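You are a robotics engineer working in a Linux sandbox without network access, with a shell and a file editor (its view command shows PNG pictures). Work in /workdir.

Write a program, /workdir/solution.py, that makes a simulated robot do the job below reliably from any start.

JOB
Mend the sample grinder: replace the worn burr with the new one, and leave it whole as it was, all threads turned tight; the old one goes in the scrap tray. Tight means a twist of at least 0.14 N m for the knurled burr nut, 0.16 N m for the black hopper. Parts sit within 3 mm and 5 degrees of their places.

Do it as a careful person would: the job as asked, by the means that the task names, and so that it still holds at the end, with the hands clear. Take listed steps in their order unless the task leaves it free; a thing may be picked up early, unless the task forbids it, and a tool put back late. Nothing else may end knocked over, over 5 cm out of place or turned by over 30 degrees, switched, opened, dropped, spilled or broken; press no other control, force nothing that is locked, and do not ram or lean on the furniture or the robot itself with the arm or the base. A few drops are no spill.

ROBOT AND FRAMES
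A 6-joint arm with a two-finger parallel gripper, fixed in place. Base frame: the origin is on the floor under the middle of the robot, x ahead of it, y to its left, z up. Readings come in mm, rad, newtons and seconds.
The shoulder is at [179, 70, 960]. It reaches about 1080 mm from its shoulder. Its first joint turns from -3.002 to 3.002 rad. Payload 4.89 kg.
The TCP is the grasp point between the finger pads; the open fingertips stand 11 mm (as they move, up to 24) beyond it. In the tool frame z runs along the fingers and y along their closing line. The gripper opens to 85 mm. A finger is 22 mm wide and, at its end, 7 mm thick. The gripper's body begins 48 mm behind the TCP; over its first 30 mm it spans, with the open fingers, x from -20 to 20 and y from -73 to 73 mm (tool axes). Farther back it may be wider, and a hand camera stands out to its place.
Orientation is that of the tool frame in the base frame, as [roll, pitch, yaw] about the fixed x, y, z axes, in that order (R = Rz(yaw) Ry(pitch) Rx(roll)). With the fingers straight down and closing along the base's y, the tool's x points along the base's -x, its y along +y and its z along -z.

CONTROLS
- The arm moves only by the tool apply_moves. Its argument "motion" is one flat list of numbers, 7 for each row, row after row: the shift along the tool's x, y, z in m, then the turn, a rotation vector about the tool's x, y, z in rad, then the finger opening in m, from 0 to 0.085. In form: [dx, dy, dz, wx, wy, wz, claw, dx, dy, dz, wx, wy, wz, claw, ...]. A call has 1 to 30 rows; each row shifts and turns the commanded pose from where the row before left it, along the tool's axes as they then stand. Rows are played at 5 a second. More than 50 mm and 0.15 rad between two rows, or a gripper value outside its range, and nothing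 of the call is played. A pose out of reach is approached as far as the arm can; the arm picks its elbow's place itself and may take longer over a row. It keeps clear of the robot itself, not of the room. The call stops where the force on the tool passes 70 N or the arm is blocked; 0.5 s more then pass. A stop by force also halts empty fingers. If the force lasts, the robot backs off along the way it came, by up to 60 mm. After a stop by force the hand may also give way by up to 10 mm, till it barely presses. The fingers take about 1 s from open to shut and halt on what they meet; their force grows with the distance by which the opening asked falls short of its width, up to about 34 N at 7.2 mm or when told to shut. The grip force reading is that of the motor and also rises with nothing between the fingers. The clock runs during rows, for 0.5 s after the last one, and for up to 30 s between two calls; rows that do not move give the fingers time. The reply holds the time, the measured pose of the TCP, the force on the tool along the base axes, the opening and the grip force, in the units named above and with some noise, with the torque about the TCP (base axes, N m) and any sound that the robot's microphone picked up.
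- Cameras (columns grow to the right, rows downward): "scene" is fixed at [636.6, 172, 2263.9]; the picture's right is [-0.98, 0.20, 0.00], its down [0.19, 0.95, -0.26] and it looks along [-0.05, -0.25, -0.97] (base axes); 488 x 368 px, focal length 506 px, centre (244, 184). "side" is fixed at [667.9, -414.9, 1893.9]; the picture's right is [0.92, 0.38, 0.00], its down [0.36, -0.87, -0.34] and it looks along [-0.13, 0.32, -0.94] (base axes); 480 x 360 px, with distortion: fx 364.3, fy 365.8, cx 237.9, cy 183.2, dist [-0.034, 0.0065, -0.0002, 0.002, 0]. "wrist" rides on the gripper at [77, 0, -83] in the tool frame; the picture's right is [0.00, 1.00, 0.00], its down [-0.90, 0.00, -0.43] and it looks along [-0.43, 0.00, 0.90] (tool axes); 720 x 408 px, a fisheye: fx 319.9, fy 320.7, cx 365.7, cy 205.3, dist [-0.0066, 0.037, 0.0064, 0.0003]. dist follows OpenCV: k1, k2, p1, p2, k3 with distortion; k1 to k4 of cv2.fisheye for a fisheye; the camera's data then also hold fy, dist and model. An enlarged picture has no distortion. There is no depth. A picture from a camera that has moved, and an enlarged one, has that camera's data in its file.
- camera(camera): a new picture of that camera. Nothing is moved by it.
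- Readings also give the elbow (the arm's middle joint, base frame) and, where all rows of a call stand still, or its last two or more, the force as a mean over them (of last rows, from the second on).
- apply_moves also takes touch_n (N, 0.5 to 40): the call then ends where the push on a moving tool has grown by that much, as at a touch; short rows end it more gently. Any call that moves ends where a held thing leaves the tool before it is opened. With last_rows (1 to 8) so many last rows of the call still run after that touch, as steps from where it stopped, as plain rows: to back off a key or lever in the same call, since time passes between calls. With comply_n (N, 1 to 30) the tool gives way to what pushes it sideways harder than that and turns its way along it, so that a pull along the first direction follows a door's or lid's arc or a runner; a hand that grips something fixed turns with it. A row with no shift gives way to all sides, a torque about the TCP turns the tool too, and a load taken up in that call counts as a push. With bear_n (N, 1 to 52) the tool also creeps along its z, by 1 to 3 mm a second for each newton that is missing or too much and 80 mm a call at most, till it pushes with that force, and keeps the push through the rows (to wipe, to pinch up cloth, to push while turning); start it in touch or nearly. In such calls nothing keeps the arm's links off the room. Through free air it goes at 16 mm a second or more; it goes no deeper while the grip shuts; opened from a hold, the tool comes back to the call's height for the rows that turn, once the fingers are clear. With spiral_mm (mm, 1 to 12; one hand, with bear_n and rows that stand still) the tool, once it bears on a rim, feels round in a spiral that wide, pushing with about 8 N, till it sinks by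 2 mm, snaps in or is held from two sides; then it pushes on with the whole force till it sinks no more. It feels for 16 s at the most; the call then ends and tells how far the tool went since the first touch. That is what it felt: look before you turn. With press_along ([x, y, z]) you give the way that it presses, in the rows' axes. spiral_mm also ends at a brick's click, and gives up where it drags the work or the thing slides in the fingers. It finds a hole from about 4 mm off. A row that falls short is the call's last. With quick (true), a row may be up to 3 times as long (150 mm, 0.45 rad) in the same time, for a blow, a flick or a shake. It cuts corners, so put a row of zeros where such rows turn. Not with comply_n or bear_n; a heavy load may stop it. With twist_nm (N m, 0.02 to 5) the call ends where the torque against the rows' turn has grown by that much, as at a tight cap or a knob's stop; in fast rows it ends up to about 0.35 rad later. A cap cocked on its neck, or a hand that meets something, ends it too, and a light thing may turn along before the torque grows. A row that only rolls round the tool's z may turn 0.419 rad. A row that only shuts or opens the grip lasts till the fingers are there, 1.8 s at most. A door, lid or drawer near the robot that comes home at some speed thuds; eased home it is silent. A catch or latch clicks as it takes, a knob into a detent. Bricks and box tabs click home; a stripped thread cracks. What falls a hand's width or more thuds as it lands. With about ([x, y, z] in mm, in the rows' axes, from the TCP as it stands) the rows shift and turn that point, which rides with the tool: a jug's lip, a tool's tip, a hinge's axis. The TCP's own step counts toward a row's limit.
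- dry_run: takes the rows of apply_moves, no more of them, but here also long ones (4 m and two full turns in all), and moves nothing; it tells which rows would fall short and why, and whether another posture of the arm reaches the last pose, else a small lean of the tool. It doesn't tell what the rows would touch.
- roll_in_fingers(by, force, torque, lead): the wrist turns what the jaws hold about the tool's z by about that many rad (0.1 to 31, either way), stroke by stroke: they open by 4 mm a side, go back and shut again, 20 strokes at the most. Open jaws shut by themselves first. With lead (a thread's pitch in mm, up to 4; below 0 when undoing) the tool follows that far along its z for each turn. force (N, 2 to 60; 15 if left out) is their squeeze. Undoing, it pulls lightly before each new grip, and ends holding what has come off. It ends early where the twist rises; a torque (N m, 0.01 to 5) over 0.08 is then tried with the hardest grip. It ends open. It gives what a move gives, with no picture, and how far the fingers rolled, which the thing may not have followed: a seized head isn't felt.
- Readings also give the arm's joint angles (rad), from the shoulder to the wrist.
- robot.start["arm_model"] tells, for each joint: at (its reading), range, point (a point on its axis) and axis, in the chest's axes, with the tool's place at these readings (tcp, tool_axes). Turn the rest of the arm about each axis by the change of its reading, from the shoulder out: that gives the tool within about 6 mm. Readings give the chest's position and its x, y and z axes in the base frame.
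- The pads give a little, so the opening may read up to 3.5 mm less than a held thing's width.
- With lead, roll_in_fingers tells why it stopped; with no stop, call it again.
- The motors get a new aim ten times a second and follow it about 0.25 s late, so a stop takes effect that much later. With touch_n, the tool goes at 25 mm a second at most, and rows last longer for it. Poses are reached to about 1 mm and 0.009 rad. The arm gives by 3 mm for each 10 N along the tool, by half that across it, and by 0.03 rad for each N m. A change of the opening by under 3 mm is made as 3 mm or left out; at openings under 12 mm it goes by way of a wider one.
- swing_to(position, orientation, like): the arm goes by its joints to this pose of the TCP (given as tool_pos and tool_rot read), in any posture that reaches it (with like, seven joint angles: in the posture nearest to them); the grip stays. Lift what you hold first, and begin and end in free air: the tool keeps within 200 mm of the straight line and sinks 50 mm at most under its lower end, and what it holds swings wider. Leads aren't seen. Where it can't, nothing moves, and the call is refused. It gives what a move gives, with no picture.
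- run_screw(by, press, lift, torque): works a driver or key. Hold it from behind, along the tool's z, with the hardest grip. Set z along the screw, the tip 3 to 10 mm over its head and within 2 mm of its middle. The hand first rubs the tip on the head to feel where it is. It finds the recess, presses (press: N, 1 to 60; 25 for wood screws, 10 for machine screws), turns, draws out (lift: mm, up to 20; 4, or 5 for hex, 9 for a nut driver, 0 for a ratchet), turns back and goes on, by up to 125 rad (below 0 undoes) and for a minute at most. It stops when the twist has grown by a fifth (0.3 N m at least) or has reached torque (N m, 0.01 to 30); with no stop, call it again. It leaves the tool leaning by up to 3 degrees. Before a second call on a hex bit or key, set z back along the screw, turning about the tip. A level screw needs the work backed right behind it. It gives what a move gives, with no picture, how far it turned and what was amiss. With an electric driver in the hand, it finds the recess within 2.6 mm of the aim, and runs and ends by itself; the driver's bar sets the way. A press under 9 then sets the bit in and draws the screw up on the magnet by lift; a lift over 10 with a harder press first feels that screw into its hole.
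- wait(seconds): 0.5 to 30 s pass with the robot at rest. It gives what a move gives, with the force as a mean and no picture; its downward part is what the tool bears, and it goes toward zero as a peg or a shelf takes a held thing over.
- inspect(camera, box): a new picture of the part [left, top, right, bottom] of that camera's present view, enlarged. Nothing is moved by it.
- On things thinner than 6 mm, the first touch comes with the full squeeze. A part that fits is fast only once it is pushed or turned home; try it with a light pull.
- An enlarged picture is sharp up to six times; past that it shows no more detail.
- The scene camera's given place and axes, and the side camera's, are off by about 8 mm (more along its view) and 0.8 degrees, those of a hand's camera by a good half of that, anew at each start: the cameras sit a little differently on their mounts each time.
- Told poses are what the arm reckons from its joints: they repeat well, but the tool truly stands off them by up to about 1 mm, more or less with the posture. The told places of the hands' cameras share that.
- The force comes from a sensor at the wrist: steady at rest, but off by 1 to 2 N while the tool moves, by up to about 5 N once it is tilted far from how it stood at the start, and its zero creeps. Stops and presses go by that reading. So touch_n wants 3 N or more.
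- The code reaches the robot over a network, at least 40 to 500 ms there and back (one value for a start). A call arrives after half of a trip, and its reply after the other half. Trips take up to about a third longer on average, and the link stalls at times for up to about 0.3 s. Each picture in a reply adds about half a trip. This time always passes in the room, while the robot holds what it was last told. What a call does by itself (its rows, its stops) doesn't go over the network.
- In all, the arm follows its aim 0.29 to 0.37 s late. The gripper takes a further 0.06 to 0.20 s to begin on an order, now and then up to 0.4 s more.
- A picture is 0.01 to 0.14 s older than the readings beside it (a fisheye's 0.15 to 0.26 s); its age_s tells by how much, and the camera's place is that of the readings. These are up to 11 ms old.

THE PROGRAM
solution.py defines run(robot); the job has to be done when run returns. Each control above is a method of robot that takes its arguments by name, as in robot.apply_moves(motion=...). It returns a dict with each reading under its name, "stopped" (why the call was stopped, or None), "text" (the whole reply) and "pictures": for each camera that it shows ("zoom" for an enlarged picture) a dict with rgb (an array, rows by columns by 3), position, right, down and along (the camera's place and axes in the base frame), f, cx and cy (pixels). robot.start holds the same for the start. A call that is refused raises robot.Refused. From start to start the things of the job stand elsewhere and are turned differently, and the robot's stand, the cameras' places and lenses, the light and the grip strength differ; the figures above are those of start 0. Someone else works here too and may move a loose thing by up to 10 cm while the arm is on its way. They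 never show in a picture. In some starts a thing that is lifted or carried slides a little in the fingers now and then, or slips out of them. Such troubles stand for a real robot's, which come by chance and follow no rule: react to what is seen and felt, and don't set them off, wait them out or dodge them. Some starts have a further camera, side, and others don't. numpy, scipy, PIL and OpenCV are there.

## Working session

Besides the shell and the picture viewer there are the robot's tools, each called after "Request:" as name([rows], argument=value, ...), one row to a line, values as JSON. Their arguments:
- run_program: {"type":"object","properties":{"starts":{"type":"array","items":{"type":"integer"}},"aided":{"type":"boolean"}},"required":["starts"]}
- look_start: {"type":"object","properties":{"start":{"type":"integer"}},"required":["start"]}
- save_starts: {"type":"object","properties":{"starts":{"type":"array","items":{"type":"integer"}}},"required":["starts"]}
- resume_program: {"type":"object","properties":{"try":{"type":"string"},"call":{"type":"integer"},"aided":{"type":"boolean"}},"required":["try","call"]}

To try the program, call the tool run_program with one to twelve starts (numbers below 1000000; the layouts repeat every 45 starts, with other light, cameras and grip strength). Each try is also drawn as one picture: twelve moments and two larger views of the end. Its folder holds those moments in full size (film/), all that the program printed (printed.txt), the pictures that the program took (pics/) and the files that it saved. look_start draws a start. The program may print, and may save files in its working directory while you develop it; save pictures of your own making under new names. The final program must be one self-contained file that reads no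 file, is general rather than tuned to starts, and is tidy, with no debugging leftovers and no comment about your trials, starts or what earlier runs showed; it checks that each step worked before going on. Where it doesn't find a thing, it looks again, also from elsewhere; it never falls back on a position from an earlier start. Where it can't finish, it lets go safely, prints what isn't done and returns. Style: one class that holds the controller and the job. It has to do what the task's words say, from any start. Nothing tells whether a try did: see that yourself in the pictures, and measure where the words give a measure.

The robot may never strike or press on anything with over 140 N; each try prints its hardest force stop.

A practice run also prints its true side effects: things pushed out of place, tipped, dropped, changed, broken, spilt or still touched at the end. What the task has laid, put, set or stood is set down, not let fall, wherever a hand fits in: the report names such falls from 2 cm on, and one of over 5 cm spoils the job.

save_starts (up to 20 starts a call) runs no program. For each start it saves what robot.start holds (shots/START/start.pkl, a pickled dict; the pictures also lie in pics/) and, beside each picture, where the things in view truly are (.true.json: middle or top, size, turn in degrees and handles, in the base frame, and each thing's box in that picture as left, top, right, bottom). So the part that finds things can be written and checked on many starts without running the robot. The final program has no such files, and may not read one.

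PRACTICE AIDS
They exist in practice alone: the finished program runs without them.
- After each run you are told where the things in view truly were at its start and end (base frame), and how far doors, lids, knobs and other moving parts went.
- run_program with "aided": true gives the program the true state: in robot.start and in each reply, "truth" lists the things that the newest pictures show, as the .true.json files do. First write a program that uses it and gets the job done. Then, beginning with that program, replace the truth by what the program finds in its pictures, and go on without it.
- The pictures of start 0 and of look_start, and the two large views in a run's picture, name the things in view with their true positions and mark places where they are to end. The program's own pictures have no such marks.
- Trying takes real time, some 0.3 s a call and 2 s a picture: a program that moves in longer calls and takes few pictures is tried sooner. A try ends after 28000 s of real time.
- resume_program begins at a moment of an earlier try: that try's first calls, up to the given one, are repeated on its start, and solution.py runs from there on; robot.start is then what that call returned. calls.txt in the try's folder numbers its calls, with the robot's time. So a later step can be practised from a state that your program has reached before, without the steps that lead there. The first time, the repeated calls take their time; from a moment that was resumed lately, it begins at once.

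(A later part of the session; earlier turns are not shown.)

```bash
cd /workdir && wc -l dev/*.py && cat mk.sh && cat dev/wrap.py
```

```text
   31 dev/c1.py
   14 dev/e1.py
   23 dev/e2.py
   12 dev/e3.py
   21 dev/e4.py
   24 dev/e5.py
   13 dev/e6.py
   28 dev/e7.py
  105 dev/lib.py
 1047 dev/main.py
   22 dev/t1.py
   40 dev/t2.py
   28 dev/t3.py
   28 dev/t4.py
   18 dev/t5.py
   82 dev/vis.py
   57 dev/wrap.py
 1593 total
#!/bin/bash
cd /workdir; cat dev/main.py dev/wrap.py $1 > solution.py; python3 -c "import ast;ast.parse(open('solution.py').read())"


# ---------------- dev logging
import time, pickle
NAMES={'hopper':'black hopper','ring':'red cutting ring','nut':'knurled burr nut','worn burr':'worn burr','new burr':'new burr'}
f1=lambda v,n=1:'('+' '.join(f'{x:.{n}f}' for x in np.ravel(v))+')'
class Spy:
    def __init__(s,r): s.r=r; s.start=r.start; s.Refused=r.Refused; s.truth={}; s.n=0; s.t=0; s.log=open('log.txt','w'); s.keep(r.start)
    def keep(s,rep):
        s.t=rep.get('t',s.t)
        for t in rep.get('truth') or []:
            old=s.truth.get(t['name']); s.truth[t['name']]=t
        return rep
    def say(s,*a): print(f'{s.n:4d} {s.t:6.1f}',*a,file=s.log,flush=True)
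    def __getattr__(s,k):
        def call(**kw):
            s.n+=1; rep=s.keep(getattr(s.r,k)(**kw))
            extra=[x for x in rep['text'].split('\n') if x.split(':')[0] not in ('t','tool_pos','tool_rot','contact_force','ft_torque','opening','grip_force','joint angles','elbow','chest position','chest axes','mean force',"joints allow a turn about the tool's z of")] if k=='apply_moves' else []
            if extra: s.say('   ~',{a:b for a,b in kw.items() if a!='motion'},' | '.join(extra).split('; the commanded')[0][:200].replace('the force on the tool changed by as much as was asked','touch'),'p',f1(rep['tool_pos']),'F',f1(rep['contact_force']),'op',rep['opening'])
            return rep
        return call
class Dbg(GrinderMender):
    def tr(s,name):
        t=s.robot.truth.get(NAMES.get(name,'red cutting ring' if 0 else ''))
        return t
    def note(s,name,*a):
        if len(a)<3: return s.robot.say('   .',name,f1(a,3))
        r,q,view,c,n=a; t=s.tr(name); e=''
        if t: e='err'+f1(c-PARTS[name].height/2*n-t['centre'])+f' truetilt {t["tilt"]}'
        elif s.axis is not None: e='vs axis'+f1(c-s.on_bench(s.axis,PARTS[name].seat+PARTS[name].height))
        col=''
        if s.wood is not None:
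            h=s.hue(s.sample(view,c+s.circle(np.mean(PARTS[name].radii),0,24)[None])[0][0])-s.wood; col=f1(np.median(h,0)[:2],2)+str(s.colour_fits(view,name,c,n))
        s.robot.say(f'   m {name} r={r:.2f} q={q:.2f} c={f1(c)} n={f1(np.degrees(n[:2]))}',e,col)
def traced(k,after=None):
    def f(s,*a,**kw):
        s.robot.say('>',k,*[x if isinstance(x,str) else f1(x) for x in a if isinstance(x,(str,float,int,np.ndarray))])
        try: r=getattr(GrinderMender,k)(s,*a,**kw)
        except Exception as e:
            s.robot.say('!',k,repr(e)); raise
        if after: s.robot.say('<',k,after(s,r))
        return r
    setattr(Dbg,k,f)
for k in 'remove fit pick put_aside put_in_tray set_down unscrew tighten screw_on find_loose wide_survey clear_hand'.split(): traced(k)
traced('study_grinder',lambda s,r:f'mount {f1(s.mount[:3])} {f1(np.degrees(s.mount[3:]),2)} axis {f1(s.axis)}')
traced('prepare',lambda s,r:f'card {s.card and (f1(s.card.centre),f1(s.card.axes[:2,1],2),round(float(s.card.score),2))} true {s.robot.truth.get("grinder leaflet",{}).get("centre")} tray {f1(s.tray.centre)} {s.tray.score:.2f} true {s.robot.truth.get("scrap",{}).get("top")}')
traced('find_tray',lambda s,r:f'tray {f1(s.tray.centre)} {s.tray.score:.2f} true {s.robot.truth.get("scrap",{}).get("top")}')
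traced('look_at_grinder',lambda s,r:f'axis {f1(s.axis)}')
traced('look_in_hand',lambda s,r:f'{r} foot {f1(s.hold.foot)} n {f1(np.degrees(s.hold.normal[:2]))}')
traced('insert',lambda s,r:f'foot-axis {f1(s.held_foot()-s.axis)} F {f1(s.reading["contact_force"])} aimerr {f1(s.tool_pose()[0]-s.aim[0])}')
def _roll(s,a,*b,**kw):
    r=GrinderMender.roll(s,a,*b,**kw)
    if kw: s.robot.say(f'   roll {a:.1f} p-axis {f1(s.tool_pose()[0]-s.axis)} F {f1(s.reading["contact_force"])} Tz {s.reading["ft_torque"][2]} op {s.reading["opening"]} gf {s.reading["grip_force"]}')
    return r
Dbg.roll=_roll
def run(robot):
    spy=Spy(robot); d=Dbg(spy); d.run(); print('cpu',round(time.process_time()))
```

```bash
cd /workdir && sed -n 1,420p dev/main.py
```

```text
"""Replace the sample grinder's worn burr.

Lengths are in mm, angles in rad, torques in N m. A part's foot is the middle
of its underside, its face the flat ring on its top. The tool's twist is its
turn about the vertical, counted from the direction in which the arm points.
"""
from types import SimpleNamespace as Record

import cv2
import numpy as np
from scipy.optimize import least_squares
from scipy.spatial.transform import Rotation

UP = np.array([0., 0., 1.])

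# radii: edges of the face; seat: foot over the bench when assembled; grip: TCP over the foot;
# width: between the fingers; thread: length that is screwed; tight, torque: least and aimed twist.
BURR = dict(height=24, radii=(11.2, 4.3), outer=17, seat=143, grip=29.5, width=33, thread=0)
PARTS = {
    'hopper': Record(height=85, radii=(28.6, 25.6), outer=36, seat=136, grip=72, width=57.5,
                     thread=4.5, pitch=2., tight=.16, torque=.235),
    'ring': Record(height=32, radii=(26., 22.), outer=26, seat=135, grip=34, width=52, thread=0),
    'nut': Record(height=15, radii=(10.3, 4.2), outer=11, seat=167, grip=26, width=20.4,
                  thread=7.3, pitch=1.25, tight=.14, torque=.2),
    'worn burr': Record(**BURR),
    'new burr': Record(**BURR),
    'neck': Record(height=11.7, radii=(31.5, 26.8), seat=135),
}
SHAFT_TIP = 178
TRAY_FLOOR = 4
BENCH_GUESS = 910
STROKE = 2.6
ATTEMPTS = 6


class GrinderMender:
    """Arm control, vision and the job.

    InterruptedError means that a step went wrong and may be tried again,
    RuntimeError that the job cannot be finished.
    """

    def __init__(self, robot):
        self.robot = robot
        self.reading = robot.start
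        self.aim = self.tool_pose()
        self.claw = 85.
        self.read_arm_model(robot.start)
        lens = self.make_view(robot.start['pictures']['wrist'], True)
        position, rotation = self.aim
        self.lens = dict(lens, position=(lens['position'] - position) @ rotation, axes=lens['axes'] @ rotation)
        self.mount = np.zeros(6)
        self.bench = BENCH_GUESS
        self.axis = None
        self.wood = None
        self.chart = None
        self.card = None
        self.tray = None
        self.stack = ['worn burr', 'nut', 'ring', 'hopper']
        self.places = {}
        self.held = None
        self.hold = None

    # ---- Geometry of the arm

    def read_arm_model(self, start):
        model = start['arm_model']
        points, axes = np.array(model['point']), np.array(model['axis'])
        self.base = points[0] + start['chest position']
        self.upper_arm = np.linalg.norm(np.cross(points[3] - points[1], axes[1]))
        self.forearm = np.linalg.norm(np.cross(points[4] - points[3], axes[1]))
        self.side_offset = (points[6] - points[0]) @ axes[1]
        self.wrist_offset = abs((points[6] - points[4]) @ axes[5])
        self.hand_length = (model['tcp'] - points[5]) @ axes[6]

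    def tool_pose(self):
        return (np.array(self.reading['tool_pos'], float),
                Rotation.from_euler('xyz', self.reading['tool_rot']).as_matrix())

    def heading(self, point):
        """The first joint's angle when the wrist stands over this point."""
        x, y, _ = point - self.base
        return np.arctan2(y, x) - np.arcsin(self.side_offset / max(np.hypot(x, y), self.side_offset))

    def wrist_joints(self, position, rotation):
        """The three wrist joints from the hand inward, and the normal of the arm's plane."""
        last = position - self.hand_length * rotation[:, 2]
        heading = self.heading(last)
        normal = np.array([-np.sin(heading), np.cos(heading), 0])
        middle = last - self.wrist_offset * self.unit(np.cross(rotation[:, 2], normal))
        return last, middle, middle - self.side_offset * normal, normal

    def within_reach(self, position, rotation, pivot=None):
        """The pose, leaned outward about a point of the tool as far as the arm's length demands."""
        if pivot is None:
            pivot = self.hold.foot if self.held else np.zeros(3)
        fixed = position + rotation @ pivot
        for _ in range(200):
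            *_, first, normal = self.wrist_joints(position, rotation)
            if np.linalg.norm(first - self.base) <= self.upper_arm + self.forearm - 4.5:
                break
            rotation = Rotation.from_rotvec(-.004 * normal).as_matrix() @ rotation
            position = fixed - rotation @ pivot
        return position, rotation

    @staticmethod
    def unit(vector):
        return vector / (np.linalg.norm(vector, axis=-1, keepdims=True) + 1e-12)

    @classmethod
    def swing(cls, start, end):
        """The rotation vector of the least turn from one direction to another."""
        axis = np.cross(start, end)
        return cls.unit(axis) * np.arctan2(np.linalg.norm(axis), start @ end)

    @staticmethod
    def orient(yaw, lean=(0, 0, 0)):
        return (Rotation.from_rotvec(lean) * Rotation.from_euler('xyz', [np.pi, 0, np.pi + yaw])).as_matrix()

    def yaw_and_lean(self, position, rotation):
        lean = self.swing(-UP, rotation[:, 2])
        ahead = Rotation.from_rotvec(-lean).apply(-rotation[:, 0])
        heading = self.heading(position)
        return heading + (np.arctan2(ahead[1], ahead[0]) - heading + np.pi) % (2 * np.pi) - np.pi, lean

    def twist(self):
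        return self.yaw_and_lean(*self.aim)[0] - self.heading(self.aim[0])

    # ---- Keeping clear

    def obstacles(self, ignore):
        """Upright cylinders as x, y, radius and height over the bench."""
        things = [[*foot[:2], PARTS[name].outer, PARTS[name].height]
                  for name, foot in self.places.items() if name != ignore]
        if self.axis is not None:
            things += [[*self.axis[:2], radius, height] for radius, height in
                       ((120, 10), (85, 118), (54, 138), (36, self.stack_height()))]
        if self.tray is not None and ignore != 'tray':
            things.append([*self.tray.centre[:2], 60, 22])
        return np.array(things).reshape(-1, 4)

    def stack_height(self):
        return max([SHAFT_TIP] + [PARTS[name].seat + PARTS[name].height for name in self.stack])

    def body(self, position, rotation, claw):
        """Spheres that cover the hand, its load, the wrist and the forearm."""
        spheres = [[0, 0, z, 44] for z in (-100, -140, -180)] + [[77, y, -92, 24] for y in (-10, 10)]
        for side in (-1, 1):
            spheres += [[0, side * (claw / 2 + 2), 12, 11], [0, side * (claw / 2 + 7), -15, 14],
                        [0, side * (claw / 4 + 32), -45, 21], [0, side * 38, -70, 22]]
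        if self.held:
            spheres += [[*(self.hold.foot + [x, y, -5]), 5] for x, y, _ in self.circle(PARTS[self.held].outer - 5, 0)]
        spheres = np.array(spheres, float)
        last, middle, first, normal = self.wrist_joints(position, rotation)
        span = np.linalg.norm(first - self.base)
        along = (span ** 2 + self.upper_arm ** 2 - self.forearm ** 2) / (2 * span)
        toward = (first - self.base) / span
        elbow = self.base + along * toward + np.sqrt(max(self.upper_arm ** 2 - along ** 2, 0)) * np.cross(toward, normal)
        arm = [last, middle, (middle + first) / 2] + [first + share * (elbow - first) for share in (0, .2, .4, .6)]
        return np.vstack([position + spheres[:, :3] @ rotation.T, arm]), np.r_[spheres[:, 3], np.full(len(arm), 55)]

    def gaps(self, position, rotation, claw=None, ignore=None):
        """The least distance of the robot from each obstacle."""
        centres, radii = self.body(position, rotation, self.claw if claw is None else claw)
        things = self.obstacles(ignore)
        heights = centres[:, 2] - self.bench
        aside = np.linalg.norm(centres[:, None, :2] - things[:, :2], axis=-1) - things[:, 2]
        gaps = (np.maximum(aside, heights[:, None] - things[:, 3]) - radii[:, None]).min(0)
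        if self.card is not None:
            along, behind, _ = ((centres - self.card.centre) @ self.card.axes).T
            front = .94 * (np.abs(behind - 96) - 96 + .36 * heights)
            gaps = np.r_[gaps, (np.max([front, np.abs(along) - 215, heights - 267], 0) - radii).min()]
        return gaps

    def crowding(self, position, rotation, claw=None, ignore=None):
        return np.sum(np.minimum(self.gaps(position, rotation, claw, ignore) - 25, 0) ** 2)

    # ---- Moving

    def play(self, rows, **options):
        """Play rows of shift and turn. Returns the reason for a stop, if there was one."""
        for first in range(0, len(rows), 30):
            chunk = rows[first:first + 30]
            motion = [float(value) for shift, turn in chunk for value in (*(shift / 1000), *turn, self.claw / 1000)]
            self.reading = self.robot.apply_moves(motion=motion, **options)
            self.follow(chunk)
            if self.held and self.reading['opening'] < PARTS[self.held].width - 7:
                name, self.held = self.held, None
                self.places[name] = self.on_bench(self.aim[0])
                raise InterruptedError(f'the {name} slipped out of the fingers')
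            if self.reading['stopped']:
                if not options:
                    raise InterruptedError(self.reading['stopped'])
                return self.reading['stopped']
        return None

    def follow(self, rows):
        """Keep track of the commanded pose, from which the next rows start."""
        position, rotation = self.aim
        reached, turned = self.tool_pose()
        trail = [self.aim]
        for shift, turn in rows:
            trail += [(position + rotation @ shift * share, rotation @ Rotation.from_rotvec(turn * share).as_matrix())
                      for share in (.25, .5, .75, 1)]
            position, rotation = trail[-1]
        if self.reading['stopped']:
            position, rotation = min(trail, key=lambda pose: np.linalg.norm(pose[0] - reached)
                                     + 50 * np.linalg.norm(pose[1] - turned))
        if np.linalg.norm(reached - position) > 5 or np.linalg.norm(turned - rotation) > .06:
            position, rotation = reached, turned
        elif not self.reading['stopped'] and np.linalg.norm(sum(shift for shift, _ in rows)) > 20:
            position = position + .35 * (reached - position)
            rotation = rotation @ Rotation.from_rotvec(.35 * Rotation.from_matrix(rotation.T @ turned).as_rotvec()).as_matrix()
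        self.aim = position, rotation

    @staticmethod
    def pause(count):
        return [(np.zeros(3), np.zeros(3))] * count

    def path(self, start, end, count):
        (yaw0, lean0), (yaw1, lean1) = self.yaw_and_lean(*start), self.yaw_and_lean(*end)
        return [self.within_reach(start[0] + share * (end[0] - start[0]),
                                  self.orient(yaw0 + share * (yaw1 - yaw0), lean0 + share * (lean1 - lean0)))
                for share in np.linspace(0, 1, count + 1)[1:]]

    def rows_between(self, start, end, pace):
        turn = abs(self.yaw_and_lean(*end)[0] - self.yaw_and_lean(*start)[0])
        count = int(max(np.linalg.norm(end[0] - start[0]) / pace, turn / .14)) + 1
        while True:
            poses = [start] + self.path(start, end, count)
            rows = [((p1 - p0) @ r0, Rotation.from_matrix(r0.T @ r1).as_rotvec())
                    for (p0, r0), (p1, r1) in zip(poses, poses[1:])]
            if all(np.linalg.norm(shift) < 49 and np.linalg.norm(turn) < .148 for shift, turn in rows):
                return rows, poses[-1]
            count += 1

    def glide(self, *poses, pace=40., rest=0, **options):
        """Move in straight lines through the poses."""
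        rows, start = [], self.aim
        for pose in poses:
            leg, start = self.rows_between(start, self.within_reach(*pose), pace)
            rows += leg
        return self.play(rows + self.pause(rest), **options)

    def travel(self, position, rotation):
        """Move to a pose, over the top of what is in the way, and come to rest."""
        end = self.within_reach(position, rotation)
        margin = min(self.gaps(*self.aim).min(initial=12), self.gaps(*end).min(initial=12)) - 1
        routes = [[end]]
        for rise in range(0, 300, 30):
            height = max(self.aim[0][2], end[0][2]) + rise
            routes.append([self.within_reach(np.r_[p[:2], height], r) for p, r in (self.aim, end)] + [end])
        for route in routes:
            poses = [pose for leg in zip([self.aim] + route, route) for pose in self.path(*leg, 12)]
            if all(self.gaps(*pose).min(initial=12) >= margin for pose in poses):
                break
        self.glide(*route, rest=2)

    def rise(self, height, pace=15.):
        self.glide((self.aim[0] + height * UP, self.aim[1]), pace=pace)

    def feel(self, position, rotation, force=4.):
        """Move slowly to a pose. Returns whether something was touched on the way."""
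        return bool(self.glide((position, rotation), pace=2.5, touch_n=force))

    def roll(self, angle, pitch=0., pace=.4, **options):
        """Turn about the tool's axis, clockwise from above, following a thread's pitch."""
        count = int(abs(angle) / pace) + 1
        step = angle / count
        return self.play([(UP * pitch * step / (2 * np.pi), UP * step)] * count, **options)

    def set_claw(self, opening):
        self.claw = float(np.clip(opening, 0, 85))
        self.play(self.pause(2))

    def grip(self, name):
        part = PARTS[name]
        self.set_claw(part.width - 14)
        if abs(self.reading['opening'] - part.width) > 4:
            raise InterruptedError(f'the fingers did not get hold of the {name}')

    def release(self, name):
        self.held = None
        self.set_claw(PARTS[name].width + 16)

    # ---- Pictures

    @staticmethod
    def make_view(picture, on_hand):
        rgb = picture['rgb'].astype(np.float32)
        axes = Rotation.from_matrix([picture['right'], picture['down'], picture['along']]).as_matrix()
        return dict(picture, rgb=rgb, tone=np.sqrt(rgb + 4), axes=axes, on_hand=on_hand)

    def snapshot(self, camera='wrist'):
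        return self.make_view(self.robot.camera(camera=camera)['pictures'][camera], camera == 'wrist')

    def close_up(self, centre, radius):
        """An enlarged wrist picture of a level disc, or None if that is out of view."""
        position, rotation = self.tool_pose()
        lens = dict(self.lens, position=position + rotation @ self.lens['position'], axes=self.lens['axes'] @ rotation.T)
        pixels = self.project(lens, centre + self.circle(radius, 0))
        size = lens['rgb'].shape[1::-1]
        low, high = np.clip([pixels.min(0) - 4, pixels.max(0) + 4], 0, size).astype(int)
        if (high - low).min() < 20:
            return None
        box = [int(value) for value in (*low, *high)]
        return self.make_view(self.robot.inspect(camera='wrist', box=box)['pictures']['zoom'], True)

    def camera_pose(self, view, mount=None):
        if not view['on_hand']:
            return view['position'], view['axes']
        mount = self.mount if mount is None else mount
        return view['position'] + mount[:3] @ view['axes'], Rotation.from_rotvec(mount[3:]).as_matrix() @ view['axes']

    def project(self, view, points):
        origin, axes = self.camera_pose(view)
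        x, y, z = np.moveaxis((points - origin) @ axes.T, -1, 0)
        off_axis = np.hypot(x, y) + 1e-9
        k = view.get('dist', np.zeros(4))
        if view.get('model') == 'fisheye':
            angle = np.arctan2(off_axis, z)
            scale = angle * np.polyval([k[3], k[2], k[1], k[0], 1], angle ** 2) / off_axis
        else:
            z = np.maximum(z, 1.)
            scale = np.polyval([k[1], k[0], 1], np.minimum(off_axis / z, 1.5) ** 2) / z
        return np.stack([view['cx'] + view['f'] * scale * x, view['cy'] + view.get('fy', view['f']) * scale * y], -1) - .5

    def sample(self, view, points, layer='rgb'):
        """A picture's values at a 2D array of points in space, and which of them it shows."""
        pixels = self.project(view, points).astype(np.float32)
        height, width = view['rgb'].shape[:2]
        seen = ((pixels > 1) & (pixels < [width - 2, height - 2])).all(-1)
        return cv2.remap(view[layer], pixels, None, cv2.INTER_LINEAR, borderMode=cv2.BORDER_REPLICATE), seen

    @staticmethod
    def circle(radius, height, count=8):
        angles = np.linspace(0, 2 * np.pi, count, endpoint=False)
        return np.stack([radius * np.cos(angles), radius * np.sin(angles), np.full(count, float(height))], -1)

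    @classmethod
    def grid(cls, centre, half, step, normal=UP):
        ticks = np.arange(-round(half / step), round(half / step) + 1) * step
        x, y = np.meshgrid(ticks, ticks)
        return centre + np.stack([x, y, 0 * x], -1) @ Rotation.from_rotvec(cls.swing(UP, normal)).as_matrix().T

    @staticmethod
    def peaks(score, points, count, spacing, least):
        score, found = score.copy(), []
        while len(found) < count and score.max() > least:
            found.append(points[np.unravel_index(score.argmax(), score.shape)])
            score[np.linalg.norm(points - found[-1], axis=-1) < spacing] = -np.inf
        return found

    def on_bench(self, point, height=0.):
        return np.r_[point[:2], self.bench + height]

    # ---- Round faces

    def roundness(self, view, radii, points):
        """For each grid point, how well the picture's edges follow circles about it (0 to 1)."""
        step = np.linalg.norm(points[0, 1] - points[0, 0])
        tone, seen = self.sample(view, points, 'tone')
        tone = cv2.GaussianBlur(tone, (0, 0), 1.)
        dx, dy = (cv2.Sobel(tone, -1, *order, scale=1 / 8) for order in ((1, 0), (0, 1)))
        edges = ((dx + 1j * dy) ** 2).sum(-1) * seen / ((dx ** 2 + dy ** 2).sum(-1) + .02)
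        x, y, _ = np.moveaxis(self.grid(0, max(radii) + 3 * step, step), -1, 0)
        bands = [np.exp(-.5 * ((np.hypot(x, y) - radius) / (.8 * step)) ** 2) for radius in radii]
        kernel = np.mean([band / band.sum() for band in bands], 0) * np.exp(2j * np.arctan2(y, x))
        return sum(cv2.filter2D(share(edges).astype(np.float32), -1, share(kernel), borderType=cv2.BORDER_CONSTANT)
                   for share in (np.real, np.imag))

    def rim_rays(self, view, radii, centre, normal, width):
        """Rays from the camera to the strongest edges near a face's circles, with their radii."""
        spokes = Rotation.from_rotvec(self.swing(UP, normal)).apply(self.circle(1, 0, 120))
        offsets = np.linspace(-1.3, 1.3, 53) * width
        rays, wanted = [], []
        for radius in radii:
            tone, seen = self.sample(view, centre + spokes[:, None] * (radius + offsets)[:, None], 'tone')
            tone = cv2.GaussianBlur(tone, (0, 0), sigmaX=.14 / (offsets[1] - offsets[0]), sigmaY=.3)
            slope = np.linalg.norm(np.gradient(tone, offsets, axis=1), axis=-1)
            best = (slope * np.exp(-.5 * (offsets / width) ** 2))[:, 2:-2].argmax(1) + 2
            keep = seen.all(1) & (slope[np.arange(len(best)), best] > .5)
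            rays.append((centre + spokes * (radius + offsets[best])[:, None])[keep])
            wanted.append(np.full(keep.sum(), radius))
        return np.vstack(rays) - self.camera_pose(view)[0], np.concatenate(wanted)

    def fit_face(self, view, radii, centre, normal, free_tilt):
        """Fit a face to the edges. Returns its centre, its normal and the share of its rims that was seen."""
        origin = self.camera_pose(view)[0]
        state = np.r_[centre, normal[:2] / normal[2]]
        tolerance = .4 + .008 * max(radii)

        def misfit(values):
            full = np.r_[values, state[len(values):], 1]
            hits = origin + rays * ((full[:3] - origin) @ full[3:] / (rays @ full[3:]))[:, None]
            return np.linalg.norm(hits - full[:3], axis=1) - wanted

        for width, free in zip((1.4, 1.2, 1., .9), (3, 5, 5, 5) if free_tilt else (3, 3, 3)):
            rays, wanted = self.rim_rays(view, radii, centre, normal, width)
            if len(rays) < 60:
                return centre, normal, 0.
            fit = least_squares(misfit, state[:free], loss='cauchy', f_scale=tolerance, x_scale=[1, 1, 1, .02, .02][:free])
            state[:free] = fit.x
            centre, normal = state[:3].copy(), self.unit(np.r_[state[3:], 1])
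        return centre, normal, np.sum(np.abs(fit.fun) < tolerance) / (120 * len(radii))

    def colour_fits(self, view, name, centre, normal):
        """Whether a face is brass, red, rust or steel, as the part should be, judged against the wood."""
        if self.wood is None or name in ('hopper', 'neck'):
            return True
        ring = Rotation.from_rotvec(self.swing(UP, normal)).apply(self.circle(np.mean(PARTS[name].radii), 0, 24))
        red, yellow, _ = (self.hue(self.sample(view, centre + ring[None])[0][0]) - self.wood).T
        return {'nut': np.percentile(yellow - red, 80) > .25,
                'ring': np.percentile(red - yellow, 70) > .3,
                'worn burr': np.median(red) > .12 and np.median(yellow - red) < .25,
                'new burr': np.median(red + yellow) < -.1}[name]

    def measure(self, name, foot, search=8., lifts=(0,), normals=(UP,), free_tilt=False):
        """Measure a part near a guess in an enlarged picture. Returns None if it is not there."""
        part = PARTS[name]
```

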